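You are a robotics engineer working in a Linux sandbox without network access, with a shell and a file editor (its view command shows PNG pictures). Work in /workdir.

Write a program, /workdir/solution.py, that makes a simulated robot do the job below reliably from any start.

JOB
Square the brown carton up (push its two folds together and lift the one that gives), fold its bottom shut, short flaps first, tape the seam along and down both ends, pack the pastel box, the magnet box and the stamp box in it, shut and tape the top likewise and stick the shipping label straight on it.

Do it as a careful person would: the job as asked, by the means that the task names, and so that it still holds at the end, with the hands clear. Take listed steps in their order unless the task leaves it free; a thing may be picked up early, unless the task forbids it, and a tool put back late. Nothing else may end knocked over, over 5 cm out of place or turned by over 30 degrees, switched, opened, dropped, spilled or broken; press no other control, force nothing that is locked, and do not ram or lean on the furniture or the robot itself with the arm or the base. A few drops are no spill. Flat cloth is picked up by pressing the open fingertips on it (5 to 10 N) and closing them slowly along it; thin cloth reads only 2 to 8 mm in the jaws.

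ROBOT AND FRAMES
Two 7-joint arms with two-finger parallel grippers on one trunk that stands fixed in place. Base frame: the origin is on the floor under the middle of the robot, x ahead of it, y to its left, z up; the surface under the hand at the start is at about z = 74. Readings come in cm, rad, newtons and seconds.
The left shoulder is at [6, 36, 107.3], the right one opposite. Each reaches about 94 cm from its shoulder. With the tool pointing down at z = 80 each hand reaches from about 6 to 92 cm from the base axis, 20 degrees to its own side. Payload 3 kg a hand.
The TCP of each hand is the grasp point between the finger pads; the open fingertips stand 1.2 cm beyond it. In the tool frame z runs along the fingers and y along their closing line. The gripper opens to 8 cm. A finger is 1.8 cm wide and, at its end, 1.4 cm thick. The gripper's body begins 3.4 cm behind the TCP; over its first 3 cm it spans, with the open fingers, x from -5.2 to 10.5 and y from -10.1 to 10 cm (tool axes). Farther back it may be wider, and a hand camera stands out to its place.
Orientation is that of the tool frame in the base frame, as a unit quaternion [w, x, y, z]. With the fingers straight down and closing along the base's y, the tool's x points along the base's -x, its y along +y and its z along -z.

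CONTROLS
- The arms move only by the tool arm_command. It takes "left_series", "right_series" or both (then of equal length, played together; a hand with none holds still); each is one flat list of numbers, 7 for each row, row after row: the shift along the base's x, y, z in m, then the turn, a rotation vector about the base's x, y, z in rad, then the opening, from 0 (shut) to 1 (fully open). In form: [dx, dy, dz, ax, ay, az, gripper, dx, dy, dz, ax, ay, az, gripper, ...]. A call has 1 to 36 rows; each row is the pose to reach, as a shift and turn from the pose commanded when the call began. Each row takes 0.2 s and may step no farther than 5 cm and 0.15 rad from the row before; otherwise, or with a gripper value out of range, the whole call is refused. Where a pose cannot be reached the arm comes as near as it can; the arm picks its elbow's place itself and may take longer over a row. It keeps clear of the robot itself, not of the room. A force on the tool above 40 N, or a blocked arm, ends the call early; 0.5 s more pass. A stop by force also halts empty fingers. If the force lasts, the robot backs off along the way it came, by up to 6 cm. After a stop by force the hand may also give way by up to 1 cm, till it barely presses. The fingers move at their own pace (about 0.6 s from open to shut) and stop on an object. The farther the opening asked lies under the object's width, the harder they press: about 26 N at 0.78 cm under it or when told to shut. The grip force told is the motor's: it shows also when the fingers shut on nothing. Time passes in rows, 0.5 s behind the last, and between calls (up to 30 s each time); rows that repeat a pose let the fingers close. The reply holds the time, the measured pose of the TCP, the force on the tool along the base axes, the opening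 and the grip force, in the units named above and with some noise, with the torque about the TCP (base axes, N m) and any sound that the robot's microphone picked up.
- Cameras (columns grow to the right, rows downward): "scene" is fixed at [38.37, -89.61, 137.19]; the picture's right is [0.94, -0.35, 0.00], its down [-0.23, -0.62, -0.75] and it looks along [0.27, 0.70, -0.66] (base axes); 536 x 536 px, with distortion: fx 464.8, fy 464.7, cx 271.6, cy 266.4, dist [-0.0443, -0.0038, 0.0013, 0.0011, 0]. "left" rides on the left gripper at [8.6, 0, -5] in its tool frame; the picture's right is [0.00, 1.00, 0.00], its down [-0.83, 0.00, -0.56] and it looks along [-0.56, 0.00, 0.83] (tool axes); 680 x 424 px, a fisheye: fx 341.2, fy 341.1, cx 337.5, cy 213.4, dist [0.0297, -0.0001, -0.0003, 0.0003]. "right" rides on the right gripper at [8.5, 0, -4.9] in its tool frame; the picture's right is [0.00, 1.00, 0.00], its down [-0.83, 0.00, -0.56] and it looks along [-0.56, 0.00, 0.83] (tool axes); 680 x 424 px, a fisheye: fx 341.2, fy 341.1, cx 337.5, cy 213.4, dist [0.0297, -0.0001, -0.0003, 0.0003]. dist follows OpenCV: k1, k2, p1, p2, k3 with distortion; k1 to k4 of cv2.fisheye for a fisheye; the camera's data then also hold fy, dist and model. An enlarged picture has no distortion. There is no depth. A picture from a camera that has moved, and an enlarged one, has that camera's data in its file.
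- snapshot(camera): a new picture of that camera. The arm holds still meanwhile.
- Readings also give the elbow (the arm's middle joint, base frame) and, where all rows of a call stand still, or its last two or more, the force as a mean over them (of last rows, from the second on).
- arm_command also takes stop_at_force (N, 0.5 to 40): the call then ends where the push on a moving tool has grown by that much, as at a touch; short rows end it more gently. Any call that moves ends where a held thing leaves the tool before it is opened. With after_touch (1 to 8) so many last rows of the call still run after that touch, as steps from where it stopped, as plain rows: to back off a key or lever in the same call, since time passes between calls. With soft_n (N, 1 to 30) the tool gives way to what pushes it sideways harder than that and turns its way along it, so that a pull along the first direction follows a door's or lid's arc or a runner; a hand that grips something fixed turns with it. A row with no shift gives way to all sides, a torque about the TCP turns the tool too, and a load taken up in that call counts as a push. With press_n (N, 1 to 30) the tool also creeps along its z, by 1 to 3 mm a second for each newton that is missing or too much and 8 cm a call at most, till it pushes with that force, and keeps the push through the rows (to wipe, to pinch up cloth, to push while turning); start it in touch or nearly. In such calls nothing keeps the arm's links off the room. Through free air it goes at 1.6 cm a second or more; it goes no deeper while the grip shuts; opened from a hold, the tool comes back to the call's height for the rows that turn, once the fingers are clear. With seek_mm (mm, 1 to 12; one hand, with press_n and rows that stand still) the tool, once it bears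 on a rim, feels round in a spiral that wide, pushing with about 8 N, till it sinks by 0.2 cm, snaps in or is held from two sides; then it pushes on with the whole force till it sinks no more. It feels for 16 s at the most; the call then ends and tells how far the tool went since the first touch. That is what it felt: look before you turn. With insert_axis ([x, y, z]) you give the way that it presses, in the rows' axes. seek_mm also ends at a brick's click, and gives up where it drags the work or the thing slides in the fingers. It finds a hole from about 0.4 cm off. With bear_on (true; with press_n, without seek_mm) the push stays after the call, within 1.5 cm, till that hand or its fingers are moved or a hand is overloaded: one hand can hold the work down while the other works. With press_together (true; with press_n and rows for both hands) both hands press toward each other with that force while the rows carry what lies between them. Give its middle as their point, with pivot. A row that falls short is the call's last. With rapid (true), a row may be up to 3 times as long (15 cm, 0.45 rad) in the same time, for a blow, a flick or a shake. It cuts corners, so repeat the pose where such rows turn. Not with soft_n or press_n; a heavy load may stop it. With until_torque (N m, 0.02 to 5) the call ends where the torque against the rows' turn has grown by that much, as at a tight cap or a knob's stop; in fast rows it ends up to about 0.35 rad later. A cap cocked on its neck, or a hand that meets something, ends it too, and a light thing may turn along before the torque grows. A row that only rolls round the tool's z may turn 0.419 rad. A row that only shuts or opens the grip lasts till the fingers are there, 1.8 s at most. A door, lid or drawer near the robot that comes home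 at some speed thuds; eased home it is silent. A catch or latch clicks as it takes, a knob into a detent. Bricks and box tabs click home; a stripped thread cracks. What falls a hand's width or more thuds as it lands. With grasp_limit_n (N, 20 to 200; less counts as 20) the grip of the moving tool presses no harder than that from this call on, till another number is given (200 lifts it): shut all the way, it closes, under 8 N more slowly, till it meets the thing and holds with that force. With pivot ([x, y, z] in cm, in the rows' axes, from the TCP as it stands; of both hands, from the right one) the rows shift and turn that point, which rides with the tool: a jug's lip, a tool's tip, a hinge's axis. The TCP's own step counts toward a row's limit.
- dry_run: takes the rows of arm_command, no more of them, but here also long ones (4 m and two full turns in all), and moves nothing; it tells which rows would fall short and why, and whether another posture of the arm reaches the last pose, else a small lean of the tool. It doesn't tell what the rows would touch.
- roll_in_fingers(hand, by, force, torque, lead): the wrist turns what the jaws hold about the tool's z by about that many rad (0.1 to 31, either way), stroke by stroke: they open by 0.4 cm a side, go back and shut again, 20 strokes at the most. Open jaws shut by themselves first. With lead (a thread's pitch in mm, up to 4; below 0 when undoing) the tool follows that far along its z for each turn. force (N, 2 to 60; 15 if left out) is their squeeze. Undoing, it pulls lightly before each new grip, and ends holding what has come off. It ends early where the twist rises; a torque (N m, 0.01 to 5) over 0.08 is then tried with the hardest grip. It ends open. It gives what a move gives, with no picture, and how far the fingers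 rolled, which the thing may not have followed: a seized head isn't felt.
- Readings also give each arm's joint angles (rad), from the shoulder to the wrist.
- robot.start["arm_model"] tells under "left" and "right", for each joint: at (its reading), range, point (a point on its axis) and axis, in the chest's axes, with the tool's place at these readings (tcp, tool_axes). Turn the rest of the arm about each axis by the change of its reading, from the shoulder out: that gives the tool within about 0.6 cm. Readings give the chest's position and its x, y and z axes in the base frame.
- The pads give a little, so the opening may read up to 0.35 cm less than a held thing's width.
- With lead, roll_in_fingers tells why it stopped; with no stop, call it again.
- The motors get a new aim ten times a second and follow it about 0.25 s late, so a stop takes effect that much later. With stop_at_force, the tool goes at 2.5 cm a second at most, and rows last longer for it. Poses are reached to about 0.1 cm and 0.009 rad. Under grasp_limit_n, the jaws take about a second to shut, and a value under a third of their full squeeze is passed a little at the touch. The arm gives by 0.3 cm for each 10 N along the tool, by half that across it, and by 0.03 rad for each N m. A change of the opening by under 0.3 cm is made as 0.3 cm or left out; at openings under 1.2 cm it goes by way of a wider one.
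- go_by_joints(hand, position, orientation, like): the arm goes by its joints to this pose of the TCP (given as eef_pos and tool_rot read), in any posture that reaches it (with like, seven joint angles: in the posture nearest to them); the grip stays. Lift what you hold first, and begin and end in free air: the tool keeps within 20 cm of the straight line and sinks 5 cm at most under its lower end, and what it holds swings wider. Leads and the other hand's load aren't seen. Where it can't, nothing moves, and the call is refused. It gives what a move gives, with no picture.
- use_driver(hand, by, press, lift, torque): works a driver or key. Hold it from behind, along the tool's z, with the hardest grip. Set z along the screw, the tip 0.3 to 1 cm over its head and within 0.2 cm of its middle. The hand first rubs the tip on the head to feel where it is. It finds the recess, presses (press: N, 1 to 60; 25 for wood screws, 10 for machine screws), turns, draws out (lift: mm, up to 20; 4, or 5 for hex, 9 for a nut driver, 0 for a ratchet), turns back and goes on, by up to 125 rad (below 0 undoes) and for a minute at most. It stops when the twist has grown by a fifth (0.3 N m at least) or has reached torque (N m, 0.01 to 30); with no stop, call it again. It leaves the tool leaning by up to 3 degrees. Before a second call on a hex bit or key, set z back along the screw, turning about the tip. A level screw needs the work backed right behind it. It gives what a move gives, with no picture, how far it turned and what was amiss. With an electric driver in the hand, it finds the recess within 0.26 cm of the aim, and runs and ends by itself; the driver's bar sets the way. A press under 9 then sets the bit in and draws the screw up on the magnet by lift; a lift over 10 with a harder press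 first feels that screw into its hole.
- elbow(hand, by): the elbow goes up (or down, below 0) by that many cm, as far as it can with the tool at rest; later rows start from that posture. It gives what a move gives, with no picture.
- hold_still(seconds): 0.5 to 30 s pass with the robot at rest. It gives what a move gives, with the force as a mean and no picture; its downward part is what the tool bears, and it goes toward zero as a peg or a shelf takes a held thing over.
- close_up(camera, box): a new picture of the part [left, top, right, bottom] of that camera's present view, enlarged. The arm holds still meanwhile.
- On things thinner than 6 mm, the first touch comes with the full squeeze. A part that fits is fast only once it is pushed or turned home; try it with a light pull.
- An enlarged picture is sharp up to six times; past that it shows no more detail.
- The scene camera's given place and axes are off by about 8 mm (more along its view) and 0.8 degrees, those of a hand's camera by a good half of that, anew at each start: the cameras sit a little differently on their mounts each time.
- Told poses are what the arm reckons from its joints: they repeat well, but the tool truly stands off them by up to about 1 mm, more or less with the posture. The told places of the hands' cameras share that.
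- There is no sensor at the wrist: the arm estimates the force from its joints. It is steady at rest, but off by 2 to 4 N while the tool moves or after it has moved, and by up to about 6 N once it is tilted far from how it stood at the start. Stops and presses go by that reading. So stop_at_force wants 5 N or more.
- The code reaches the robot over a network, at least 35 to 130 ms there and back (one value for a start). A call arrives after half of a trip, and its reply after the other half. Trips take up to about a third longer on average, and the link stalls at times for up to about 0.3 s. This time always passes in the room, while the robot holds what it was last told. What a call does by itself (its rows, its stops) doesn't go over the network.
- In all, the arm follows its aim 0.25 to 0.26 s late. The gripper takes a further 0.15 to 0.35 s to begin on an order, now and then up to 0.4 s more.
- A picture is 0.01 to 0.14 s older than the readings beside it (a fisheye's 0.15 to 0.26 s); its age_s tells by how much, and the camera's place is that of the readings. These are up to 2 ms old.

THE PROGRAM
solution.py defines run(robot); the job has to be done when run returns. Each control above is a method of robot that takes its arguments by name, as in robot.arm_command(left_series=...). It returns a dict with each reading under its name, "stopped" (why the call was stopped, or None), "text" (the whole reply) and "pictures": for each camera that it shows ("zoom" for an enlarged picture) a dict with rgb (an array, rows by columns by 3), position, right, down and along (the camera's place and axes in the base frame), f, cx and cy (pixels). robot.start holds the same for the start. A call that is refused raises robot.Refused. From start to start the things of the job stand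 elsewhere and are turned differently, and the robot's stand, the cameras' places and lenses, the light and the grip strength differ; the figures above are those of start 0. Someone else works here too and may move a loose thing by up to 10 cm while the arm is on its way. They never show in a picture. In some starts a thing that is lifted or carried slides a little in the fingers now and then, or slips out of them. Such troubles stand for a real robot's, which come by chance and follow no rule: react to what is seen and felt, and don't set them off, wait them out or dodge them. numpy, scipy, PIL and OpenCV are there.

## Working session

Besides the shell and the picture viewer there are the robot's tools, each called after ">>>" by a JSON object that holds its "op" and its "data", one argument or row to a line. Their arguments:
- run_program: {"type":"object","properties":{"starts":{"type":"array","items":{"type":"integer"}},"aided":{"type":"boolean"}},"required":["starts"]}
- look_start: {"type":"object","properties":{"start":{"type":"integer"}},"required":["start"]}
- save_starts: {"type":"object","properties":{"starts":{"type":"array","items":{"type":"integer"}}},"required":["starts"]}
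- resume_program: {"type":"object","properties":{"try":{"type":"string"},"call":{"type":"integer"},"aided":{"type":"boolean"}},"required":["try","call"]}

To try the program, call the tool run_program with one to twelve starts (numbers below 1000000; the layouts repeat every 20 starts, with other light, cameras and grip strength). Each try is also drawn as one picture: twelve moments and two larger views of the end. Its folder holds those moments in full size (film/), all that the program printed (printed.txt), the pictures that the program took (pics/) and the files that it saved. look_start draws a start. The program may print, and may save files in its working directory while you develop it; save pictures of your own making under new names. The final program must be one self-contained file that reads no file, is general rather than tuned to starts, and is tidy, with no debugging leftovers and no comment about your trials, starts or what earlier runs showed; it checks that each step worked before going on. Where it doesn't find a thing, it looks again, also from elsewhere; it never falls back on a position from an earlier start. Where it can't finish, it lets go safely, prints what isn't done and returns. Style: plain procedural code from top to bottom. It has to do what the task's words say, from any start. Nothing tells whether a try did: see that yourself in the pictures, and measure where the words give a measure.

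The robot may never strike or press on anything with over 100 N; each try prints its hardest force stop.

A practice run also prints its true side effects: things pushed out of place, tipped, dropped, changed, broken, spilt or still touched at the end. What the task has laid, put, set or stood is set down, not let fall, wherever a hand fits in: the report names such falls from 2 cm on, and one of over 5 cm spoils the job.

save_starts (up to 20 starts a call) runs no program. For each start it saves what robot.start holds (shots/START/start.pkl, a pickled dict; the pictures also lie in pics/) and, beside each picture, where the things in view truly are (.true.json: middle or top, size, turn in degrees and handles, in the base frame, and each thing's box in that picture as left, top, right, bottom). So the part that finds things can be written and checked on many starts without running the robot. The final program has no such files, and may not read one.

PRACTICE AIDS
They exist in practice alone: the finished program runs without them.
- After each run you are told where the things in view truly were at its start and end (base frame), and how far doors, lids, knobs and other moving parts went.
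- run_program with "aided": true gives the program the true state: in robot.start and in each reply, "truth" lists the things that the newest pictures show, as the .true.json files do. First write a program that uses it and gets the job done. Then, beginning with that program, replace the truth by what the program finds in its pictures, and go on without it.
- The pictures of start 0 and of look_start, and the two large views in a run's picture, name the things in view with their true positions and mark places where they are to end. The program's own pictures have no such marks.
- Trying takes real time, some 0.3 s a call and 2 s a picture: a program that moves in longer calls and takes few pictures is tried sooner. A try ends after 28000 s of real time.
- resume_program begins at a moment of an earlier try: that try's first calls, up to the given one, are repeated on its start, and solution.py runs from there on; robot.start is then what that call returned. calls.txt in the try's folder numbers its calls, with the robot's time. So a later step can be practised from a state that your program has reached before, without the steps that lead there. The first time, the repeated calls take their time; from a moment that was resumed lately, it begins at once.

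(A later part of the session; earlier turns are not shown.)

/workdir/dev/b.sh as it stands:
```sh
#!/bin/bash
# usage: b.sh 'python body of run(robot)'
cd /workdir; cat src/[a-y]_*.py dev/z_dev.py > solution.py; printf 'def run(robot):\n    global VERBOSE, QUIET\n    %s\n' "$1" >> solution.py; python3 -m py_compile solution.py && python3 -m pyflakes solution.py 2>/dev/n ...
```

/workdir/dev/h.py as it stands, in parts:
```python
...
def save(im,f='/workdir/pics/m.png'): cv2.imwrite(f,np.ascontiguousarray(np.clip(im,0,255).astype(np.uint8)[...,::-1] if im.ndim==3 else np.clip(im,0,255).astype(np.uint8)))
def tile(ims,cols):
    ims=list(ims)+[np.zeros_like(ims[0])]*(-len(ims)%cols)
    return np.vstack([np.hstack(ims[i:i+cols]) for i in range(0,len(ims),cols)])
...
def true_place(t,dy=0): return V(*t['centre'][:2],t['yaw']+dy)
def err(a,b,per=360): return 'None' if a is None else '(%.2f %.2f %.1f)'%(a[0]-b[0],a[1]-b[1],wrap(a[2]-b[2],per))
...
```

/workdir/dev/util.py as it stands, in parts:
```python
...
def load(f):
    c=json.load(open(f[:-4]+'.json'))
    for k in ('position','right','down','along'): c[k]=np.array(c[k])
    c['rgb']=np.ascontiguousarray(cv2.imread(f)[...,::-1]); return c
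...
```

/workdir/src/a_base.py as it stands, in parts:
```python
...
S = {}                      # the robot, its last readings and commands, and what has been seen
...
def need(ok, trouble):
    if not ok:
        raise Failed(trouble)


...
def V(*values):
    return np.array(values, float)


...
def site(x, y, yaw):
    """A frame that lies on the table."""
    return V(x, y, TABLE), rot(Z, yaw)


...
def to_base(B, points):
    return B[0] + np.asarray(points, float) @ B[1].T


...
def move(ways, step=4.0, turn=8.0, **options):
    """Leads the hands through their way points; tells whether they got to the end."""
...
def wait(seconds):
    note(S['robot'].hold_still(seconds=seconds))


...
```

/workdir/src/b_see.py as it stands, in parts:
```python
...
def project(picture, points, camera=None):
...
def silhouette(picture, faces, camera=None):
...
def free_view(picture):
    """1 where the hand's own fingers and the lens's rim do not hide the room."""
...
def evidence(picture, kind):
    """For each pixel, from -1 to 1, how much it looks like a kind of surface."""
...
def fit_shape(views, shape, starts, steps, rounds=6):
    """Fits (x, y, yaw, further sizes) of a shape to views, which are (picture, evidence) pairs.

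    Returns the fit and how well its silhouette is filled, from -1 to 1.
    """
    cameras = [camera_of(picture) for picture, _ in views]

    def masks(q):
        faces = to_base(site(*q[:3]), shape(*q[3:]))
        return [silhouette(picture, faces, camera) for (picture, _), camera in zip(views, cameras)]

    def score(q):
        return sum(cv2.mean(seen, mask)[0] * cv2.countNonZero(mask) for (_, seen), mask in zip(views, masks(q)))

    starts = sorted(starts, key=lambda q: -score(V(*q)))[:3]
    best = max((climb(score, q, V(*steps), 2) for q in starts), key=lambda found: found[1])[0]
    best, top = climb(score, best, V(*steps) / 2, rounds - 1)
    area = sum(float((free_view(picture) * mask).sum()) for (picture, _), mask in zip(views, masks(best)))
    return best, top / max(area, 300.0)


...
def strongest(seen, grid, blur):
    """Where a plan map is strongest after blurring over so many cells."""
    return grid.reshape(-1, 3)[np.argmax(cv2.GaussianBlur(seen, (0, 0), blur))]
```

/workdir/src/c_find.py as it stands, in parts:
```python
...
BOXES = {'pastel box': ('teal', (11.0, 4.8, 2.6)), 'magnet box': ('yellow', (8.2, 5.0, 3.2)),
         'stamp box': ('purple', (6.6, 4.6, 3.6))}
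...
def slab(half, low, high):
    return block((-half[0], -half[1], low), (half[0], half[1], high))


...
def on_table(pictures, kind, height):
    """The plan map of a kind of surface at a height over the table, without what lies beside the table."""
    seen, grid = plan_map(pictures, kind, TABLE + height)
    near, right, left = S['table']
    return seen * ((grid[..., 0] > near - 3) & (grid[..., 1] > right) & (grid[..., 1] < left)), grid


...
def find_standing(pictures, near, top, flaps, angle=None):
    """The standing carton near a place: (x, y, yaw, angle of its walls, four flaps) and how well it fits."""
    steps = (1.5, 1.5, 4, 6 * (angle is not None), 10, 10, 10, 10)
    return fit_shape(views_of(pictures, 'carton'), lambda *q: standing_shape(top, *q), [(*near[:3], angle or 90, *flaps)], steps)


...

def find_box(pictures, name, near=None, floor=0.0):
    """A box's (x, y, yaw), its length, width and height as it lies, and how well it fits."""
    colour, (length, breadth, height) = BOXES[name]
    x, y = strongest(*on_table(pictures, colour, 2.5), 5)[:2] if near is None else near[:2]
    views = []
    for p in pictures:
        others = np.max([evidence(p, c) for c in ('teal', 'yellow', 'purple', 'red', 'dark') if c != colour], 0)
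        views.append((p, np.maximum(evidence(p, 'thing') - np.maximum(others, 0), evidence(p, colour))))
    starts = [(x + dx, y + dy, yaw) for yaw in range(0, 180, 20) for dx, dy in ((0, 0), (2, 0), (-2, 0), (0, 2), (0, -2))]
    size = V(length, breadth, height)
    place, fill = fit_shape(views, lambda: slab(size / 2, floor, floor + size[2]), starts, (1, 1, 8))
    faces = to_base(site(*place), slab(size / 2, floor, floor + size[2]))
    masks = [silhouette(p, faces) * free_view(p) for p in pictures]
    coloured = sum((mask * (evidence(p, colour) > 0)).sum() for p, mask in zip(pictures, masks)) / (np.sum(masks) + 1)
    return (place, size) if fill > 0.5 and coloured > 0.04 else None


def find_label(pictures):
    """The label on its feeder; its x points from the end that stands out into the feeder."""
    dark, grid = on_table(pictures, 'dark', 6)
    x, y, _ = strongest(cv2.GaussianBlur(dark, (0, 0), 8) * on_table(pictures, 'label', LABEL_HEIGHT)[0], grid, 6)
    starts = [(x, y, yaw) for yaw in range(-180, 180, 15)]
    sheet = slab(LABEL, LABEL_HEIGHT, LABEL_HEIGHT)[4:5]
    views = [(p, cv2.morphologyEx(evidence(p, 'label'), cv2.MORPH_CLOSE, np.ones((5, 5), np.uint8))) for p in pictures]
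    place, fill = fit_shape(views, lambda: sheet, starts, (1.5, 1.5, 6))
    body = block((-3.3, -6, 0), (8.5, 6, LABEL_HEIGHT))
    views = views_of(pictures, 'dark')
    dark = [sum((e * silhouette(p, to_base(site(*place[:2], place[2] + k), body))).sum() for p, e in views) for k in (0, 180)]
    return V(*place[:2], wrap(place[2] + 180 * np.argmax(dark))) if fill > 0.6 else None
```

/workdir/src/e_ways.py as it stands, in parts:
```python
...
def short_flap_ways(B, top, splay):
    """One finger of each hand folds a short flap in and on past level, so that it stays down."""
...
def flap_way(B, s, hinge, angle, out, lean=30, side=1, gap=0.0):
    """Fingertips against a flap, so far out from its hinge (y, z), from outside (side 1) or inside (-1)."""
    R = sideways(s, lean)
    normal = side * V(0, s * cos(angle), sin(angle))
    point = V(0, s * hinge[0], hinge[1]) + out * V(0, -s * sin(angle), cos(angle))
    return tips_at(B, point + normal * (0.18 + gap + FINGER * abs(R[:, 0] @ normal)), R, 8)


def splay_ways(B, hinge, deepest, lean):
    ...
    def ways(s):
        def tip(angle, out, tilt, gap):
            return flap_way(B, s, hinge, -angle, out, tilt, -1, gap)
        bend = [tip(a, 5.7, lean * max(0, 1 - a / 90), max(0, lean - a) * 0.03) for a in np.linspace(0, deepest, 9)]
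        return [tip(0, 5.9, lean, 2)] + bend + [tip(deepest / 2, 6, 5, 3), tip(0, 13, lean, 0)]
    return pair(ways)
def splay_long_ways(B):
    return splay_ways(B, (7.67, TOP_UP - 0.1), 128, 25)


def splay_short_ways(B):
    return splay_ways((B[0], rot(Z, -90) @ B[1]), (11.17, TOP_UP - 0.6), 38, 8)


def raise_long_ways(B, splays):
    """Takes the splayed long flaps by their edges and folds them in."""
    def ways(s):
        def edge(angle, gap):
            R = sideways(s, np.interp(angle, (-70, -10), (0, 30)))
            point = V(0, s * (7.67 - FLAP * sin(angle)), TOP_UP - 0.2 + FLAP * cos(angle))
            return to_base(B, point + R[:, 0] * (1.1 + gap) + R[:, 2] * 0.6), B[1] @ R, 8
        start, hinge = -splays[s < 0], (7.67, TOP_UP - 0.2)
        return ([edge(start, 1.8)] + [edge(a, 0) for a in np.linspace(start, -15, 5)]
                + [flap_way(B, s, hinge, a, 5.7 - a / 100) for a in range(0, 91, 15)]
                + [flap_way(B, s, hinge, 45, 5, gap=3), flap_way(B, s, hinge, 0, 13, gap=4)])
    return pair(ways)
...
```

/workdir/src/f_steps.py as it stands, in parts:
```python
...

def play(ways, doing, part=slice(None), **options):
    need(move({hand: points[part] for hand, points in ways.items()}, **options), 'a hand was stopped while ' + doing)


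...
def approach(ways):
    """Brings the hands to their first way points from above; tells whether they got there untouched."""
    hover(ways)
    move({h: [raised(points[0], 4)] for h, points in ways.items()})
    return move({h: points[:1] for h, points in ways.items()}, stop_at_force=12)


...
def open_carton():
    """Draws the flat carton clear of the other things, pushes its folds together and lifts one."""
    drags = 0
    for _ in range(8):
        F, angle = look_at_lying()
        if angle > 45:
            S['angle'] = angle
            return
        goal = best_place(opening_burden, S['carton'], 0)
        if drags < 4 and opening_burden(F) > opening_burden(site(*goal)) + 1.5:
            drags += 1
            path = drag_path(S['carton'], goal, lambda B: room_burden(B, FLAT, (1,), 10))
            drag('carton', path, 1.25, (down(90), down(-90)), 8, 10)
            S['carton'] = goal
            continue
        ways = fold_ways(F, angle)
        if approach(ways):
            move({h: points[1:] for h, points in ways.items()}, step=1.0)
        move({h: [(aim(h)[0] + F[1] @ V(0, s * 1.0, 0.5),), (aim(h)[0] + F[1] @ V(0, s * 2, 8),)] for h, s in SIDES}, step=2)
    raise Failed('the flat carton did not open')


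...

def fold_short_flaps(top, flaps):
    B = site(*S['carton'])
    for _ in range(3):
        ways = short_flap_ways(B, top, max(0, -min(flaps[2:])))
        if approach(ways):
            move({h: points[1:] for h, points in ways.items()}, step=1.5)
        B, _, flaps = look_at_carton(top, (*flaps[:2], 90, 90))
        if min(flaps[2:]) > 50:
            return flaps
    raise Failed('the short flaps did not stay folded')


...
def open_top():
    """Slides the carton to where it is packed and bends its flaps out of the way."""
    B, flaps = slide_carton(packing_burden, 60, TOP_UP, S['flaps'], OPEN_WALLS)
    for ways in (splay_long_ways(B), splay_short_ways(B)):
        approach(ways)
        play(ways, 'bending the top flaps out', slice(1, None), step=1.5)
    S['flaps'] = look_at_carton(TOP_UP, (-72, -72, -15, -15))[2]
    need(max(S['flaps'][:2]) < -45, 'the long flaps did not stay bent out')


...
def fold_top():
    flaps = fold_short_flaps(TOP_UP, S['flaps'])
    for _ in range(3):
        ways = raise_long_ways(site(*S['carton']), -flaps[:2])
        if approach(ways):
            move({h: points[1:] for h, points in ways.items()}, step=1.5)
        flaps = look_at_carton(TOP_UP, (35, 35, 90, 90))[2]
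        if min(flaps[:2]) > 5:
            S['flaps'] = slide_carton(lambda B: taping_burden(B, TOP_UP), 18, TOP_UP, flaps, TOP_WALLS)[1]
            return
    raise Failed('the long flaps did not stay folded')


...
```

```bash
cd /workdir; grep -n "short2(\|long2(\|splay2(\|handover(\|short_flaps(" dev/e*.py | cut -c1-170; sed -n 109,122p dev/steps.py; sed -n 150,215p dev/steps.py
```

```text
dev/e11.py:10:    short_flaps(B,17.7)
dev/e27.py:4:    splay2(B,7.67,10.4,128,25,2)
dev/e27.py:6:    splay2(B2,11.17,9.9,38,8)
dev/e28.py:16:    short2(B,10.3,-15,5)
dev/e28.py:17:    long2(B,10.3,-75,3)
dev/e29.py:4:    short2(B,10.3,-15,5)
dev/e29.py:6:    long2(B,10.3,-72,3)
dev/e33.py:5:    handover(B,10.5,30)
def flap_tip(B,s,half,rim,a,r,tilt,side,gap=0):
    """finger against a flap that leans a degrees inward; side 1: from outside, -1: from inside"""
    R=rot(X,-s*tilt)@down(-s*90)
    n=side*V(0,s*np.cos(rad(a)),np.sin(rad(a)))
    q=V(0,s*half,rim)+r*V(0,-s*np.sin(rad(a)),np.cos(rad(a)))+n*(0.18+gap+0.92*abs(R[:,0]@n))
    return put(B,q-R[:,2]*1.2,R,8)
def splay2(B,half,rim,amax,tilt,hold=0):
    W={}
    for h,s in SIDES:
        def tip(a,r,t,gap=0): return flap_tip(B,s,half,rim,-a,r,t,-1,gap)
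        W[h]=[tip(0,13,tilt,2.5),tip(0,5.9,tilt,2.0)]+[tip(a,5.7,tilt*max(0,1-a/90),max(0,tilt-a)*0.03) for a in np.linspace(0,amax,9)]+[tip(amax/2,6,5,3),tip(0,13,tilt)]
    for a,b in ((0,2),(2,7),(7,11),(11,13)):
        move(**{h:W[h][a:b] for h in W},step=1.5 if a else 4); fl(f'{b} '+st('left')+st('right')+msg())
        if b==11 and hold: S['robot'].hold_still(seconds=hold)
def long2(B,rim,a0,hold):
    W={}
    for h,s in SIDES:
        def edge(a,gap):
            t=float(np.interp(a,(-70,-10),(0,30))); R=rot(X,-s*t)@down(-s*90)
            q=V(0,s*7.67,rim)+7.5*V(0,-s*np.sin(rad(a)),np.cos(rad(a)))
            return put(B,q+R[:,0]*(1.1+gap)+R[:,2]*0.6,R,8)
        def tip(a,r,gap=0): return flap_tip(B,s,7.67,rim,a,r,30,1,gap)
        e=edge(a0,1.8)
        W[h]=[(e[0]+Z*10,e[1],8),e]+[edge(a,0) for a in np.linspace(a0,-15,5)]+[tip(a,5.7-a/100) for a in (0,15,30,45,60,75,90)]+[tip(45,5,3),tip(0,13,4)]
    for h in HANDS: fly(h,W[h][0][0]+Z*3,W[h][0][1])
    for a,b in ((0,1),(1,4),(4,8),(8,14),(14,16)):
        move(**{h:W[h][a:b] for h in W},step=1.5 if a else 4); fl(f'{b} '+st('left')+st('right')+msg())
        if b==14: S['robot'].hold_still(seconds=hold)
def press_to(h,f):
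    for k in range(4):
        d=f-force(h)[2]
        if d<3: break
        go(h,(P(h)-Z*min(0.4,d*0.025),))
def hold_pose(B,top,s,v,dz,a=45,t=30):
    RH=rot(Z,a)@rot(X,-t)@down(-90)
    return put(B,V(s,v,top+dz+0.92*np.sin(rad(t)))-RH[:,2]*1.2,RH,8)
def handover(B,top,a0):
    rim=top-0.2; W={}
    Bs=(B[0]+B[1][:,0]*4.5,B[1])
    for h,s in SIDES:
        def tip(a,r,gap=0): return flap_tip(Bs,s,7.67,rim,a,r,30,1,gap)
        W[h]=[tip(a0-10,11,3),tip(a0-10,5.5,1)]+[tip(a,5.7-a/100) for a in np.linspace(a0,90,6)]
    move(**{h:W[h][:1] for h in W}); move(**{h:W[h][1:] for h in W},step=1.5); fl(st('left')+st('right'))
    press_to('right',14)
    go('left',flap_tip(Bs,1,7.67,rim,45,5,30,1,3),hold_pose(B,top,-4,3,10)); snap('scene'); fl(st('left')+st('right'))
    go('left',hold_pose(B,top,-5,2.5,4.5),hold_pose(B,top,-5,0.8,2),hold_pose(B,top,-5,0,0.6),step=1.2); fl(st('left')+st('right'))
    go('left',hold_pose(B,top,-5,0,-0.3),step=0.5); press_to('left',22)
    go('right',(P('right')+Z*3,),(P('right')-B[1][:,1]*10+Z*14,)); snap('scene'); fl(st('left')+st('right'))
def tape(B,top):
    dz=top-17.88
    def run_to(*a,step=0.8,turn=0.06):
        go('right',*[gun_pose(B,s,z+dz,p) for s,z,p in a],step=step,turn=turn)
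        F=B[1].T@force('right')
        print(' ',a[-1],f"F{F[0]:.0f},{F[2]:.0f}",msg()[:30],end=';')
        return 'snap' in msg()
    run_to((16,26,5),(14.5,13,5),step=2.5,turn=0.1)
    run_to((11.6,13,5)); run_to((11.6,17,5)); run_to((11.5,18.5,5),(10.8,18.9,5),(9,18.9,10)); run_to((4,18.9,15))
    go('left',hold_pose(B,top,-5,0,4),hold_pose(B,top,2,6,5,0,45),hold_pose(B,top,2,6,0.7,0,45),step=2); go('left',hold_pose(B,top,2,6,-0.4,0,45),step=0.5); press_to('left',25); snap('scene'); fl(st('left')+msg())
    run_to((-4,18.9,20)); run_to((-10.5,18.9,30)); run_to((-11.3,19,45),(-12,18.7,58),(-12.4,18.7,62)); run_to((-12.9,17.8,62),(-12.9,14.6,62)); run_to((-12.5,13.4,58)); run_to((-13.3,13.4,58))
    run_to((-13.8,13.4,22)); run_to((-18,14,22),(-18,30,22),step=2,turn=0.12)
    go('left',(P('left')+V(0,8,14),))
```

```bash
cd /workdir; python3 - <<'E'
p='src/f_steps.py'; s=open(p).read()
s=s.replace('''def fold_short_flaps(top, flaps):
    B = site(*S['carton'])
    for _ in range(3):
        ways = short_flap_ways(B, top, max(0, -min(flaps[2:])))
        if approach(ways):
            move({h: points[1:] for h, points in ways.items()}, step=1.5)
''','''def crease(ways, seconds):
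    """Bends flaps, holds them so that the folds set, and leaves them by the last three way points."""
    if approach(ways) and move(part(ways, 1, -3), step=1.5):
        wait(seconds)
        move(part(ways, -3), step=1.5)


def fold_short_flaps(top, flaps):
    B = site(*S['carton'])
    for _ in range(3):
        crease(short_flap_ways(B, top, max(0, -min(flaps[2:]))), 5)
''')
s=s.replace('''    for ways in (splay_long_ways(B), splay_short_ways(B)):
        approach(ways)
        play(ways, 'bending the top flaps out', slice(1, None), step=1.5)
''','''    crease(splay_long_ways(B), 2)
    crease(splay_short_ways(B), 0.5)
''')
s=s.replace('''        ways = raise_long_ways(site(*S['carton']), -flaps[:2])
        if approach(ways):
            move({h: points[1:] for h, points in ways.items()}, step=1.5)
''','''        crease(raise_long_ways(site(*S['carton']), -flaps[:2]), 3)
''')
s=s.replace('''def play(ways, doing, part=slice(None), **options):
    need(move({hand: points[part] for hand, points in ways.items()}, **options), 'a hand was stopped while ' + doing)
''','''def part(ways, first, last=None):
    return {hand: points[first:last] for hand, points in ways.items()}


def play(ways, doing, **options):
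    need(move(ways, **options), 'a hand was stopped while ' + doing)
''')
import re
s=re.sub(r"play\(ways, ('[^']*'), slice\(1\)", r"play(part(ways, 0, 1), \1", s)
s=re.sub(r"play\(ways, ('[^']*'), slice\((-?\d+), None\)", r"play(part(ways, \2), \1", s)
s=re.sub(r"play\(ways, ('[^']*'), slice\((-?\d+), (-?\d+)\)", r"play(part(ways, \2, \3), \1", s)
s=s.replace("move({h: points[1:] for h, points in ways.items()}","move(part(ways, 1)").replace("move({h: points[:1] for h, points in ways.items()}","move(part(ways, 0, 1)")
open(p,'w').write(s)
p='src/e_ways.py'; s=open(p).read()
s=s.replace("bend + [tip(deepest / 2, 6, 5, 3), tip(0, 13, lean, 0)]","bend + [tip(deepest * 0.75, 5.8, 2, 1.5), tip(deepest / 2, 6, 5, 3), tip(0, 13, lean, 0)]")
s=s.replace("+ [flap_way(B, s, hinge, 45, 5, gap=3), flap_way(B, s, hinge, 0, 13, gap=4)])","+ [flap_way(B, s, hinge, a, out, gap=gap) for a, out, gap in ((70, 5, 1.5), (45, 5, 3), (0, 13, 4))])")
open(p,'w').write(s)
E
grep -n "slice" src/f_steps.py; dev/b.sh 'dev_run(robot,STEPS,"052_start0",4,6)'
```

```text
(no output)
```

>>> {"op": "resume_program", "data": {
  "try": "052_start0",
  "call": 131,
  "aided": true
}}

```text
start 0: the program ran to its end; ended at 436 s after 136 calls; force stops 0; side effects: none; picture: runs/053_start0/film.png
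truly, at the start (base frame, cm): brown carton middle [61.0, -26.5, 74.2], turned -90.0 degrees; pastel box middle [48.6, -7.0, 75.3], turned 79.0 degrees; brown carton inside top [56.6, -26.5, 81.8], turned -90.0 degrees; magnet box middle [56.2, 10.5, 75.6], turned -86.0 degrees; stamp box middle [58.4, -8.4, 75.8], turned 36.0 degrees; shipping label middle [72.0, 2.5, 81.5], turned -90.0 degrees; label feeder middle [74.6, 2.5, 77.7], turned -90.0 degrees; brown carton back bottom flap middle [52.1, -41.5, 75.1], turned to 0.0 degrees (shut 90.0, open 0.0); brown carton back wall middle [61.0, -41.5, 75.1], turned to 178.0 degrees (shut 90.0, open 0.0); brown carton right bottom flap middle [52.5, -45.0, 74.4], turned to -0.0 degrees (shut 90.0, open 0.0); brown carton right wall middle [61.0, -45.0, 74.4], turned to 2.0 degrees (shut 90.0, open 0.0); brown carton back top flap middle [69.9, -41.5, 75.1], turned to 0.0 degrees (shut 90.0, open 0.0); brown carton right top flap middle [69.5, -45.0, 74.4], turned to -0.0 degrees (shut 90.0, open 0.0); brown carton front bottom flap middle [52.1, -26.5, 74.2], turned to 0.0 degrees (shut 90.0, open 0.0); brown carton left bottom flap middle [52.5, -23.0, 74.8], turned to 0.0 degrees (shut 90.0, open 0.0); brown carton left wall middle [61.0, -23.0, 74.8], turned to 2.0 degrees (shut 90.0, open 0.0)
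truly, at the end (base frame, cm): brown carton middle [56.6, -16.7, 79.2], turned -6.0 degrees; pastel box middle [48.6, -7.0, 75.3], turned 79.0 degrees; magnet box middle [56.2, 10.5, 75.6], turned -86.0 degrees; stamp box middle [58.4, -8.4, 75.8], turned 36.0 degrees; shipping label middle [72.0, 2.5, 81.5], turned -90.0 degrees; brown carton front top flap middle [56.6, -16.7, 88.1], turned to -0.0 degrees (shut 90.0, open 0.0); brown carton back top flap middle [55.7, -32.0, 88.1], turned to 0.6 degrees (shut 90.0, open 0.0); brown carton left top flap middle [45.0, -23.3, 87.7], turned to 0.1 degrees (shut 90.0, open 0.0); brown carton right top flap middle [67.3, -25.5, 87.7], turned to -0.0 degrees (shut 90.0, open 0.0); brown carton back wall middle [55.7, -32.1, 79.2], turned to 92.5 degrees (shut 90.0, open 0.0); brown carton left wall middle [45.0, -23.3, 79.2], turned to 87.5 degrees (shut 90.0, open 0.0); brown carton right wall middle [67.3, -25.5, 79.2], turned to 87.5 degrees (shut 90.0, open 0.0); label feeder middle [74.6, 2.5, 77.7], turned -90.0 degrees; red tape gun middle [63.0, -65.6, 76.9], turned 10.0 degrees; brown carton left bottom flap middle [48.8, -23.5, 74.7], turned to 92.0 degrees (shut 90.0, open 0.0)
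truly, parts that move: brown carton back bottom flap turns from 90 (shut) to 0 (open) degrees: 0 at the start, -0.1 to 90.5 on the way, 90.2 at the end; brown carton back wall turns from 90 (shut) to 0 (open) degrees: 178 at the start, 90.2 to 178 on the way, 92.5 at the end; brown carton right bottom flap turns from 90 (shut) to 0 (open) degrees: -0 at the start, -0.6 to 162.8 on the way, 93.6 at the end; brown carton right wall turns from 90 (shut) to 0 (open) degrees: 2 at the start, 2 to 89.8 on the way, 87.5 at the end; brown carton back top flap turns from 90 (shut) to 0 (open) degrees: 0 at the start, -0.3 to 3.4 on the way, 0.6 at the end; brown carton right top flap turns from 90 (shut) to 0 (open) degrees: -0 at the start, -0 to -0 on the way, -0 at the end; brown carton front bottom flap turns from 90 (shut) to 0 (open) degrees: 0 at the start, -0.1 to 90.4 on the way, 90.4 at the end; brown carton left bottom flap turns from 90 (shut) to 0 (open) degrees: 0 at the start, -1.5 to 159.2 on the way, 92 at the end
== 4 fold_bottom at call 131 t=205
  #149 find_standing: [56.4,-28.1,59.5][90.0,2.0,1.0,90.0,90.0] fill 0.95 err [-0.2,-0.1,0.2] b:0,0,108,109 t:1,?,0,-0 th87,
  #149 best_slide: [56.0,-26.0,18.0]
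  #166 find_standing: [56.7,-25.7,17.7][90.0,3.0,-2.0,90.0,90.0] fill 0.96 err [0.2,-0.0,-0.4] b:1,1,94,97 t:1,-0,0,-0 th87,
== 5 tape_bottom at call 166 t=265
  #187 find_gun: red ta [62.8,-65.5,10.0]
   #195 arm_co R[72.1,-39.0,116.9]F[1,2,-6]w2.2 right hand out of reach, approached as far as the arm can: row 15 (row 15: the arm is stretched; short by 1.3 cm and 0.052 rad)
   #199 arm_co R[58.9,-25.0,112.2]F[4,2,2]w2.2 heard: rip, rip, rip, rip
   #205 arm_co R[49.7,-27.9,111.9]F[6,4,3]w2.2 heard: rip, rip, rip
   #206 arm_co R[40.5,-30.9,111.0]F[4,3,3]w2.2 heard: rip, rip
   #211 arm_co R[31.1,-33.9,103.3]F[-10,-1,10]w2.2 heard: rip
   #215 arm_co R[35.7,-32.4,122.5]F[1,0,-7]w2.2 heard: snap
  #229 find_standing: [57.1,-25.7,17.8][90.0,83.0,100.0,81.0,81.0] fill 0.91 err [-0.0,0.1,-0.8] b:90,90,94,97 t:-0,2,?,-0 th87,
== 6 turn_over at call 229 t=369
  #229 best_slide: [57.0,-25.0,-2.0]
  #243 find_standing: [56.0,-24.8,-4.6][90.0,80.0,77.0,72.0,90.0] fill 0.92 err [-0.2,-0.0,-2.9] b:90,90,94,96 t:-0,1,?,-0 th87,
  #267 find_standing: [55.9,-24.4,-4.0][90.0,-1.0,-4.0,0.0,1.0] fill 0.96 err [-0.2,-0.0,1.7] b:90,90,?,? t:-0,1,0,-0 th88,
== end at call 267 t=436
```

```bash
cd /workdir; dev/b.sh 'dev_run(robot,STEPS,"053_start0",7,11)'
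```

```text
(no output)
```

>>> {"op": "resume_program", "data": {
  "try": "053_start0",
  "call": 267,
  "aided": true
}}

```text
start 0: the program ran to its end; ended at 691 s after 163 calls; force stops 0; side effects: none; picture: runs/054_start0/film.png
truly, at the start (base frame, cm): brown carton middle [61.0, -26.5, 74.2], turned -90.0 degrees; pastel box middle [48.6, -7.0, 75.3], turned 79.0 degrees; brown carton inside top [56.6, -26.5, 81.8], turned -90.0 degrees; magnet box middle [56.2, 10.5, 75.6], turned -86.0 degrees; stamp box middle [58.4, -8.4, 75.8], turned 36.0 degrees; shipping label middle [72.0, 2.5, 81.5], turned -90.0 degrees; label feeder middle [74.6, 2.5, 77.7], turned -90.0 degrees; brown carton back bottom flap middle [52.1, -41.5, 75.1], turned to 0.0 degrees (shut 90.0, open 0.0); brown carton back wall middle [61.0, -41.5, 75.1], turned to 178.0 degrees (shut 90.0, open 0.0); brown carton right bottom flap middle [52.5, -45.0, 74.4], turned to -0.0 degrees (shut 90.0, open 0.0); brown carton right wall middle [61.0, -45.0, 74.4], turned to 2.0 degrees (shut 90.0, open 0.0); brown carton back top flap middle [69.9, -41.5, 75.1], turned to 0.0 degrees (shut 90.0, open 0.0); brown carton right top flap middle [69.5, -45.0, 74.4], turned to -0.0 degrees (shut 90.0, open 0.0); brown carton front bottom flap middle [52.1, -26.5, 74.2], turned to 0.0 degrees (shut 90.0, open 0.0); brown carton left bottom flap middle [52.5, -23.0, 74.8], turned to 0.0 degrees (shut 90.0, open 0.0); brown carton left wall middle [61.0, -23.0, 74.8], turned to 2.0 degrees (shut 90.0, open 0.0)
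truly, at the end (base frame, cm): brown carton middle [51.2, -19.7, 79.2], turned 42.0 degrees; pastel box middle [55.6, -25.0, 75.9], turned -29.0 degrees; brown carton inside top [56.3, -25.4, 74.8], turned 42.0 degrees; magnet box middle [56.5, -25.4, 78.7], turned 132.0 degrees; stamp box middle [58.4, -8.4, 75.8], turned 36.0 degrees; shipping label middle [72.0, 2.6, 81.5], turned -90.0 degrees; brown carton left top flap middle [47.3, -33.5, 87.6], turned to -16.0 degrees (shut 90.0, open 0.0); brown carton back top flap middle [64.1, -33.6, 85.7], turned to -67.9 degrees (shut 90.0, open 0.0); brown carton left wall middle [48.1, -32.8, 79.2], turned to 88.5 degrees (shut 90.0, open 0.0); brown carton front top flap middle [48.8, -17.0, 85.6], turned to -69.4 degrees (shut 90.0, open 0.0); brown carton right top flap middle [65.8, -16.9, 87.5], turned to -20.7 degrees (shut 90.0, open 0.0); brown carton back wall middle [61.7, -30.9, 79.2], turned to 91.5 degrees (shut 90.0, open 0.0); brown carton left bottom flap middle [50.9, -30.2, 74.6], turned to 89.9 degrees (shut 90.0, open 0.0); brown carton back bottom flap middle [59.2, -28.1, 74.2], turned to 90.0 degrees (shut 90.0, open 0.0); label feeder middle [74.6, 2.6, 77.7], turned -90.0 degrees; brown carton right wall middle [64.8, -17.9, 79.2], turned to 88.5 degrees (shut 90.0, open 0.0)
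truly, parts that move: brown carton back bottom flap turns from 90 (shut) to 0 (open) degrees: 0 at the start, 0 to 90.5 on the way, 90 at the end; brown carton back wall turns from 90 (shut) to 0 (open) degrees: 178 at the start, 91.5 to 178 on the way, 91.5 at the end; brown carton right bottom flap turns from 90 (shut) to 0 (open) degrees: -0 at the start, -0.6 to 162.8 on the way, 91.9 at the end; brown carton right wall turns from 90 (shut) to 0 (open) degrees: 2 at the start, 2 to 88.5 on the way, 88.5 at the end; brown carton back top flap turns from 90 (shut) to 0 (open) degrees: 0 at the start, -123.1 to 3.5 on the way, -67.9 at the end; brown carton right top flap turns from 90 (shut) to 0 (open) degrees: -0 at the start, -36 to -0 on the way, -20.7 at the end; brown carton front bottom flap turns from 90 (shut) to 0 (open) degrees: 0 at the start, 0 to 90.4 on the way, 90.2 at the end; brown carton left bottom flap turns from 90 (shut) to 0 (open) degrees: 0 at the start, -1.4 to 159.2 on the way, 89.9 at the end
== 7 open_top at call 267 t=433
  #267 best_slide: [55.0,-27.0,64.0] 3s
   #276 arm_co L[44.2,-21.8,100.1]F[-1,3,1]w8.0R[65.5,-32.2,100.8]F[-2,1,0]w8.0 left hand out of reach, approached as far as the arm can: row 1 (row 1: the arm would meet the other arm; short by 0.7 cm and 0.0 rad)
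  #284 find_standing: [54.8,-26.7,64.2][90.0,1.0,-1.0,0.0,-2.0] fill 0.97 err [-0.1,-0.0,0.2] b:90,?,91,94 t:1,1,0,-0 th88,
   #295 REFUSED go_by_joints it found no way there; nothing moved
  #312 find_standing: [54.7,-26.7,63.2][90.0,-67.0,-64.0,-17.0,-18.0] fill 0.95 err [-0.1,-0.0,0.5] b:?,?,91,93 t:-69,-69,-16,-16 th88,
== 8 pack at call 312 t=511
  #329 find_box: pastel [48.5,-7.0,77.5] err [-0.1,-0.1,-1.5] z75.3 tilt0
  #348 find_box: pastel [49.5,-3.1,78.5] err [-0.1,-0.0,0.5] z75.3 tilt0
  #354 find_box: pastel [49.5,-3.1,78.0] err [-0.1,-0.0,0.0] z75.3 tilt0
  #372 find_standing: [55.4,-26.7,45.2][90.0,-67.0,-66.0,-16.0,-16.0] fill 0.80 err [-0.2,-0.0,0.6] b:?,?,90,92 t:-69,-68,-16,-16 th88,
  #372 find_box: pastel box NOT FOUND
  #377 find_box: magnet [56.2,10.5,94.5] err [-0.0,-0.0,0.5] z75.6 tilt0
  #395 find_standing: [55.4,-26.7,45.2][90.0,-67.0,-65.0,-15.0,-18.0] fill 0.76 err [-0.2,-0.0,0.6] b:90,?,90,92 t:-69,-68,-16,-16 th88,
  #395 find_box: magnet [55.5,-27.3,131.8] err [-0.1,-0.5,-3.2] z78.7 tilt3
  #410 find_box: stamp box NOT FOUND
  #416 find_box: stamp box NOT FOUND
  #424 find_box: stamp box NOT FOUND
  #430 find_box: stamp box NOT FOUND
FAILED at call 430                        ~~~~~~^^^^^^^^^^^^^^^^^^^^^^^^^^^^^^^^^^^^^^^^^^^^^^^^^^
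  File "solution.py", line 1056, in search
    need(found is not None, what + ' was not found')
    ~~~~^^^^^^^^^^^^^^^^^^^^^^^^^^^^^^^^^^^^^^^^^^^^
  File "solution.py", line 25, in need
    raise Failed(trouble)
<run_path>.Failed: the stamp box was not found
```

View /workdir/runs/054_start0/film.png

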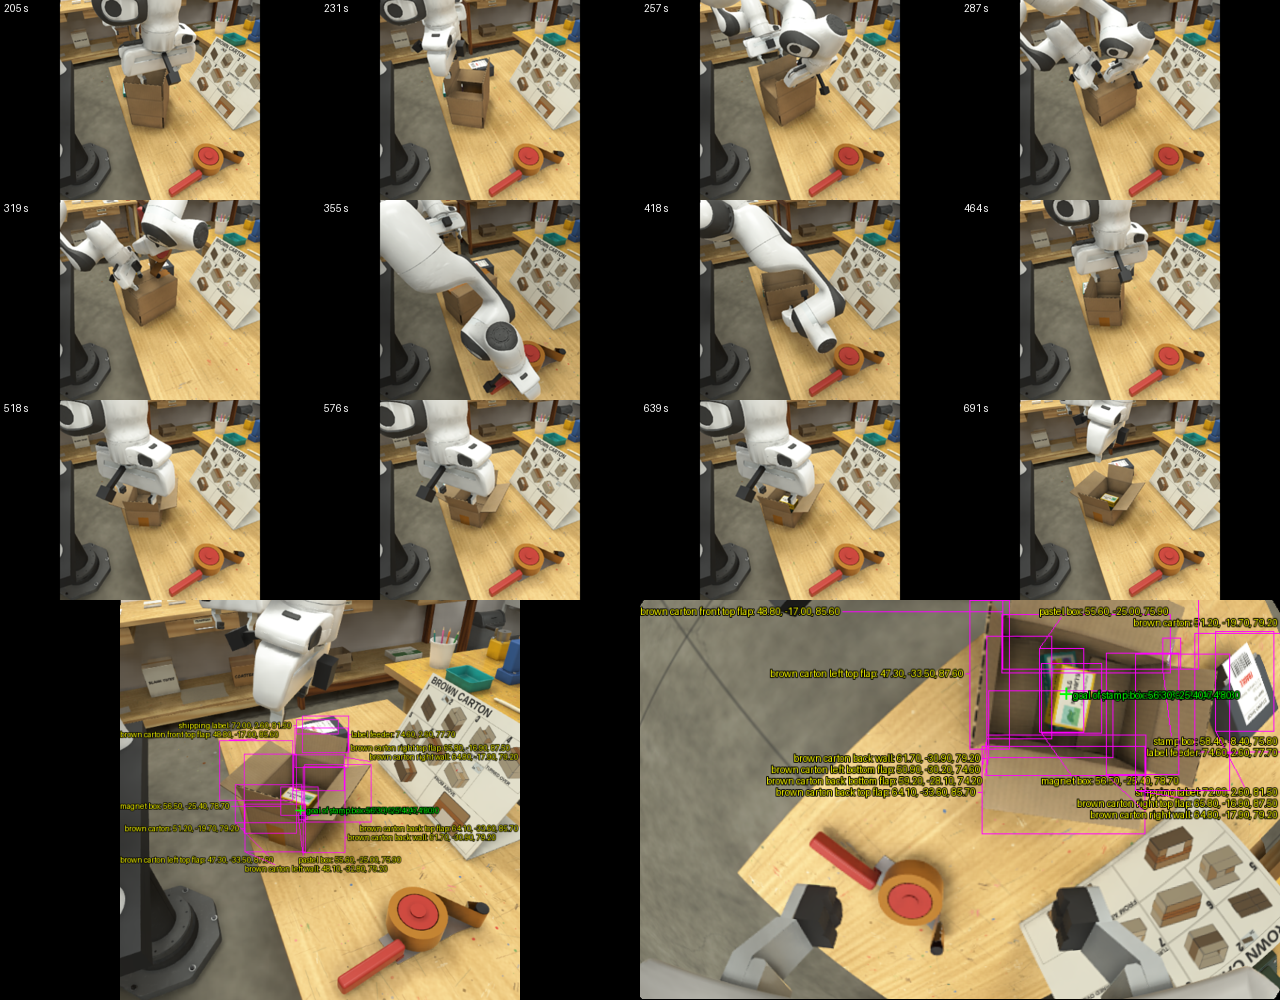

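```bash
cd /workdir; sed -n '330,410p' runs/054_start0/calls.txt | cut -c1-110 | head -90 | awk '{printf "%s | ", $0} END {print ""}' | cut -c1-2500; cat dev/h.py
```

```text
330 546.6 s go_by_joints | 331 548.0 s arm_command | 332 549.9 s arm_command | 333 552.1 s arm_command | 334 553.5 s arm_command | 335 554.2 s arm_command | 336 555.0 s arm_command | 337 557.2 s arm_command | 338 558.2 s arm_command | 339 560.2 s arm_command | 340 563.3 s go_by_joints | 341 564.8 s arm_command | 342 566.8 s go_by_joints | 343 567.6 s arm_command | 344 568.7 s hold_still | 345 568.8 s snapshot | 346 569.8 s hold_still | 347 569.9 s snapshot | 348 572.2 s arm_command | 349 575.0 s go_by_joints | 350 575.7 s arm_command | 351 577.1 s arm_command | 352 578.2 s hold_still | 353 578.3 s snapshot | 354 580.0 s arm_command | 355 582.1 s arm_command | 356 583.8 s arm_command | 357 585.0 s arm_command | 358 589.9 s arm_command | 359 592.3 s arm_command | 360 594.1 s arm_command | 361 595.1 s arm_command | 362 597.5 s arm_command | 363 598.7 s arm_command | 364 601.6 s go_by_joints | 365 602.6 s arm_command | 366 604.6 s go_by_joints | 367 605.3 s arm_command | 368 606.4 s hold_still | 369 606.5 s snapshot | 370 607.6 s hold_still | 371 607.6 s snapshot | 372 610.3 s arm_command | 373 612.1 s arm_command | 374 613.4 s arm_command | 375 614.5 s hold_still | 376 614.6 s snapshot | 377 616.2 s arm_command | 378 618.4 s arm_command | 379 620.0 s arm_command | 380 621.2 s arm_command | 381 627.0 s arm_command | 382 629.2 s arm_command | 383 630.8 s arm_command | 384 632.1 s arm_command | 385 634.3 s arm_command | 386 635.5 s arm_command | 387 638.9 s go_by_joints | 388 640.1 s arm_command | 389 641.9 s go_by_joints | 390 642.7 s arm_command | 391 643.8 s hold_still | 392 643.8 s snapshot | 393 644.9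 s hold_still | 394 645.0 s snapshot | 395 647.7 s arm_command | 396 652.4 s go_by_joints | 397 653.9 s arm_command | 398 655.9 s arm_command | 399 657.7 s arm_command | 400 658.7 s arm_command | 401 660.5 s arm_command | 402 662.5 s go_by_joints | 403 663.9 s arm_command | 404 666.1 s go_by_joints | 405 666.8 s arm_command | 406 667.9 s hold_still | 407 668.0 s snapshot | 408 669.1 s hold_still | 409 669.1 s snapshot | 410 670.8 s arm_command | 
import glob,pickle,json,time,sys
for _f in sorted(glob.glob('/workdir/src/[a-y]_*.py')): exec(compile(open(_f).read(),_f,'exec'))
def save(im,f='/workdir/pics/m.png'): cv2.imwrite(f,np.ascontiguousarray(np.clip(im,0,255).astype(np.uint8)[...,::-1] if im.ndim==3 else np.clip(im,0,255).astype(np.uint8)))
def tile(ims,cols):
    ims=list(ims)+[np.zeros_like(ims[0])]*(-len(ims)%cols)
    return np.vstack([np.hstack(ims[i:i+cols]) for i in range(0,len(ims),cols)])
def surveys():
    for f in sorted(glob.glob('/workdir/runs/04[78]*/survey.pkl')):
        n=int(f.split('start')[1].split('/')[0]); S.clear(); S['mount']={h:np.zeros(6) for h in HANDS}; S['cast']={h:np.zeros(2) for h in HANDS}
        pics=pickle.load(open(f,'rb')); T={t['name']:t for p in pics for t in p['truth']}
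        yield n,pics,T
def true_flat(T):
    t=T['brown carton']; yaw=t['yaw']+90; c=V(*t['centre'][:2],0)-rot(Z,yaw)@Y*7.5
    return V(c[0],c[1],yaw)
def true_place(t,dy=0): return V(*t['centre'][:2],t['yaw']+dy)
def err(a,b,per=360): return 'None' if a is None else '(%.2f %.2f %.1f)'%(a[0]-b[0],a[1]-b[1],wrap(a[2]-b[2],per))
def layout(n):
    T={}
    for c in ('left','right','scene'):
        d=json.load(open(f'/workdir/shots/{n%20}/pics/000_{c}.true.json'))
        d=d if isinstance(d,list) else d.get('things',d)
        T.update({t['name']:t for t in d})
    return T
_surveys=surveys
def surveys():
    for n,pics,T in _surveys(): yield n,pics,{**layout(n),**T}
def layouts():
    L=pickle.load(open('/workdir/dev/layouts.pkl','rb'))
    if L[3]['gun'] is None: L[3]['gun']=V(53,-56,10); L[4]['gun']=V(53,-66,10)
    L[17]['card']=V(86,-24,-6); L[7]['card']=V(90,-27,5); L[9]['card']=V(72,-28,-7)
    return L
def px(p): p=np.asarray(p); return np.stack([(42-p[...,1])*2.6,(102-p[...,0])*2.6],-1).astype(np.int32)
def draw(im,place,lo,hi,col,t=1):
    cv2.polylines(im,[px(to_base(site(*place),[(lo[0],lo[1],0),(hi[0],lo[1],0),(hi[0],hi[1],0),(lo[0],hi[1],0)]))],True,col,t)
def draw_layout(n,l):
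    im=np.full((240,300,3),255,np.uint8); cv2.putText(im,str(n),(4,16),0,0.5,(0,0,0),1)
    cv2.line(im,px(V(l['table'][0],42)).tolist(),px(V(l['table'][0],-80)).tolist(),(150,150,150))
    for s in (36,-36): cv2.circle(im,px(V(12,s)).tolist(),3,(0,0,0),-1)
    draw(im,l['card'],(0,-21),(16,21),(0,0,255)); draw(im,l['gun'],(-15.3,-2.9),(-2,-0.7),(255,0,0)); draw(im,l['gun'],(-3,-6.2),(15.3,6.2),(255,0,0))
    draw(im,l['flat'],-FLAT,FLAT,(160,110,50)); draw(im,l['label'],(-3.3,-6),(8.5,6),(0,0,0)); draw(im,l['label'],-LABEL,LABEL,(120,120,120))
    for b,c in zip(BOXES,((0,160,160),(200,180,0),(150,0,200))): draw(im,l[b],-V(*BOXES[b][1])/2,V(*BOXES[b][1])/2,c,2)
    cv2.rectangle(im,(0,0),(299,239),(0,0,0)); return im
def use_layout(l):
    S.update(table=l['table'],card=l['card'],gun=l['gun'],label=l['label'],boxes={b:(l[b],BOXES[b][1]) for b in BOXES})
```

```bash
cd /workdir; cat >> dev/h.py <<'E'
def load_log(run):
    S['mount'],S['cast'],S['table'],L=pickle.load(open(f'/workdir/runs/{run}/log.pkl','rb')); return L
def crop(p,c,half=9,n=240,im=None):
    uv=project(p,V(*c)); r=int(half*p['f']/np.linalg.norm(V(*c)-p['position']))
    M=np.float32([[n/2/r,0,n/2-uv[0]*n/2/r],[0,n/2/r,n/2-uv[1]*n/2/r]])
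    return cv2.warpAffine(p['rgb'] if im is None else im,M,(n,n))
def ev_im(e): return np.dstack([np.clip(-e,0,1)*200,np.clip(e,0,1)*255,e*0]).astype(np.uint8)
E
cat > dev/t1.py <<'E'
exec(open('/workdir/dev/h.py').read())
L=load_log('054_start0'); ims=[]
F=[l for l in L if l[0]=='find_box']
for l in (F[3],F[5],F[6]):
    name=l[2][0]; t=l[5].get(name); c=t['centre'] if t else (58.4,-8.4,76)
    for p in l[1][-2:]:
        ims+=[crop(p,c,n=200),crop(p,c,n=200,im=ev_im(evidence(p,'thing'))),crop(p,c,n=200,im=ev_im(evidence(p,BOXES[name][0])))]
save(tile(ims,6))
E
python3 dev/t1.py
```

```text
(no output)
```

View /workdir/pics/m.png

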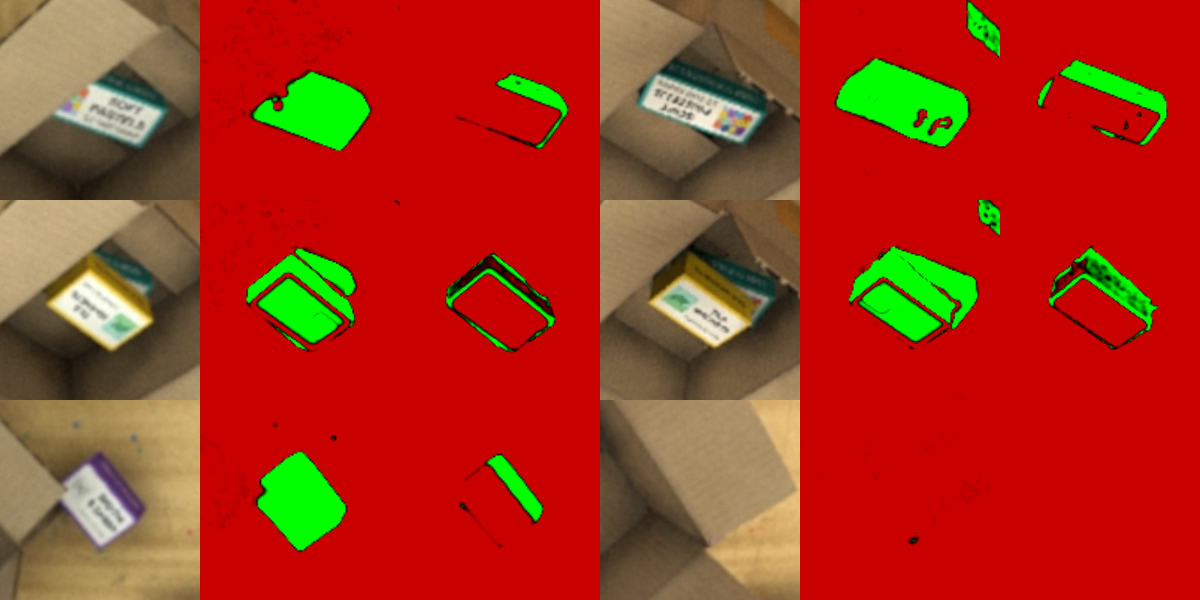

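```bash
cd /workdir; python3 - <<'E'
p='src/b_see.py'; s=open(p).read()
s=s.replace("""    area = sum(float((free_view(picture) * mask).sum()) for (picture, _), mask in zip(views, masks(best)))
""","""    area = sum(float((np.abs(seen) * mask).sum()) for (_, seen), mask in zip(views, masks(best)))
""")
s=s.replace("""    Returns the fit and how well its silhouette is filled, from -1 to 1.
""","""    Returns the fit and how well its silhouette is filled, from -1 to 1; evidence of 0 does not count.
""")
open(p,'w').write(s)
p='src/c_find.py'; s=open(p).read()
old=s[s.index("def find_box("):s.index("def find_label(")]
new='''def find_box(pictures, name, near=None, floor=0.0):
    """A box's (x, y, yaw) and its length, width and height as it lies. Cardboard may hide a part of it."""
    colour, size = BOXES[name]
    x, y = strongest(*on_table(pictures, colour, 2.5), 5)[:2] if near is None else near[:2]
    views, own = [], [evidence(p, colour) for p in pictures]
    for p, coloured in zip(pictures, own):
        others = np.max([evidence(p, c) for c, _ in BOXES.values() if c != colour] + [evidence(p, 'red'), evidence(p, 'dark')], 0)
        views.append((p, np.maximum((evidence(p, 'thing') - np.maximum(others, 0)) * (evidence(p, 'cardboard') < 0), coloured)
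                      * ((evidence(p, 'cardboard') < 0) | (coloured > 0))))
    starts = [(x + dx, y + dy, yaw) for yaw in range(0, 180, 20) for dx, dy in ((0, 0), (2, 0), (-2, 0), (0, 2), (0, -2))]
    shape = slab(V(*size) / 2, floor, floor + size[2])
    place, fill = fit_shape(views, lambda: shape, starts, (1, 1, 8))
    masks = [silhouette(p, to_base(site(*place), shape)) for p in pictures]
    shown = max((mask * (seen > 0)).sum() / (mask.sum() + 1) for (_, seen), mask in zip(views, masks))
    coloured = max((mask * (seen > 0)).sum() / (mask.sum() + 1) for seen, mask in zip(own, masks))
    return (place, V(*size)) if fill > 0.5 and shown > 0.55 and coloured > 0.04 else None


'''
s=s.replace(old,new); open(p,'w').write(s)
E
cat > dev/t2.py <<'E'
exec(open('/workdir/dev/h.py').read())
L=load_log('054_start0')
for l in L:
    if l[0]=='find_box':
        r=find_box(l[1],*l[2]); t=l[5].get(l[2][0]); print(l[2][0],len(l[1]),err(r and r[0],true_place(t),180) if t else r)
    if l[0]=='find_standing':
        a=find_standing(l[1][1:],*l[2])[0]; b=find_standing(l[1],*l[2])[0]; print('   right only',err(a,b),np.round(a[4:]),np.round(b[4:]))
cal=pickle.load(open('dev/cal.pkl','rb')); print(type(cal), list(cal)[:3])
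E
python3 dev/t2.py; cat dev/v6.py | head -30
```

```text
   right only (0.00 -0.09 -0.2) [ 0.  1. -1. -2.] [ 1. -1.  0. -2.]
   right only (-0.05 0.19 0.0) [-68. -67. -40. -24.] [-67. -64. -17. -18.]
pastel box 2 (-0.07 -0.13 -0.5)
pastel box 2 (-0.10 -0.02 0.5)
pastel box 1 (-0.07 -0.02 0.0)
   right only (-0.14 0.38 0.4) [-70. -71. -38.   7.] [-67. -66. -16. -16.]
pastel box 2 (0.05 0.03 -4.2)
magnet box 1 (-0.01 -0.03 0.5)
   right only (0.00 0.00 0.0) [-66. -66. -15. -16.] [-67. -65. -15. -18.]
magnet box 2 (-0.32 -0.26 -3.0)
stamp box 2 (-0.12 -0.10 -2.0)
stamp box 4 (0.01 -0.13 1.8)
stamp box 4 (0.01 -0.10 0.0)
stamp box 4 (-0.02 -0.04 -1.0)
<class 'dict'> [0, 22, 28]
exec(open('/workdir/dev/h.py').read())
CAL=pickle.load(open('cal.pkl','rb')); ims=[]
for n,pics,T in surveys():
    S['mount'],S['cast']=CAL[n]; t=time.time()
    S['table']=find_table(pics); card=find_card(pics); g=find_gun(pics)
    s=f"{n} table {np.round(S['table'],1)} card {np.round(card,1)} flat {err(find_flat(pics),true_flat(T))} gun {err(g,true_place(T['red tape gun'])) if 'red tape gun' in T else np.round(g,1)}\n   "
    for b in BOXES:
        p,size,fill=find_box(pics,b); s+=f"{b[:3]} {err(p,true_place(T[b]),180)} {fill:.2f} "
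    p,fill=find_label(pics); s+=f"lab {err(p,true_place(T['shipping label'],90))} {fill:.2f}"
    print(s,f'{time.time()-t:.1f}s')
```

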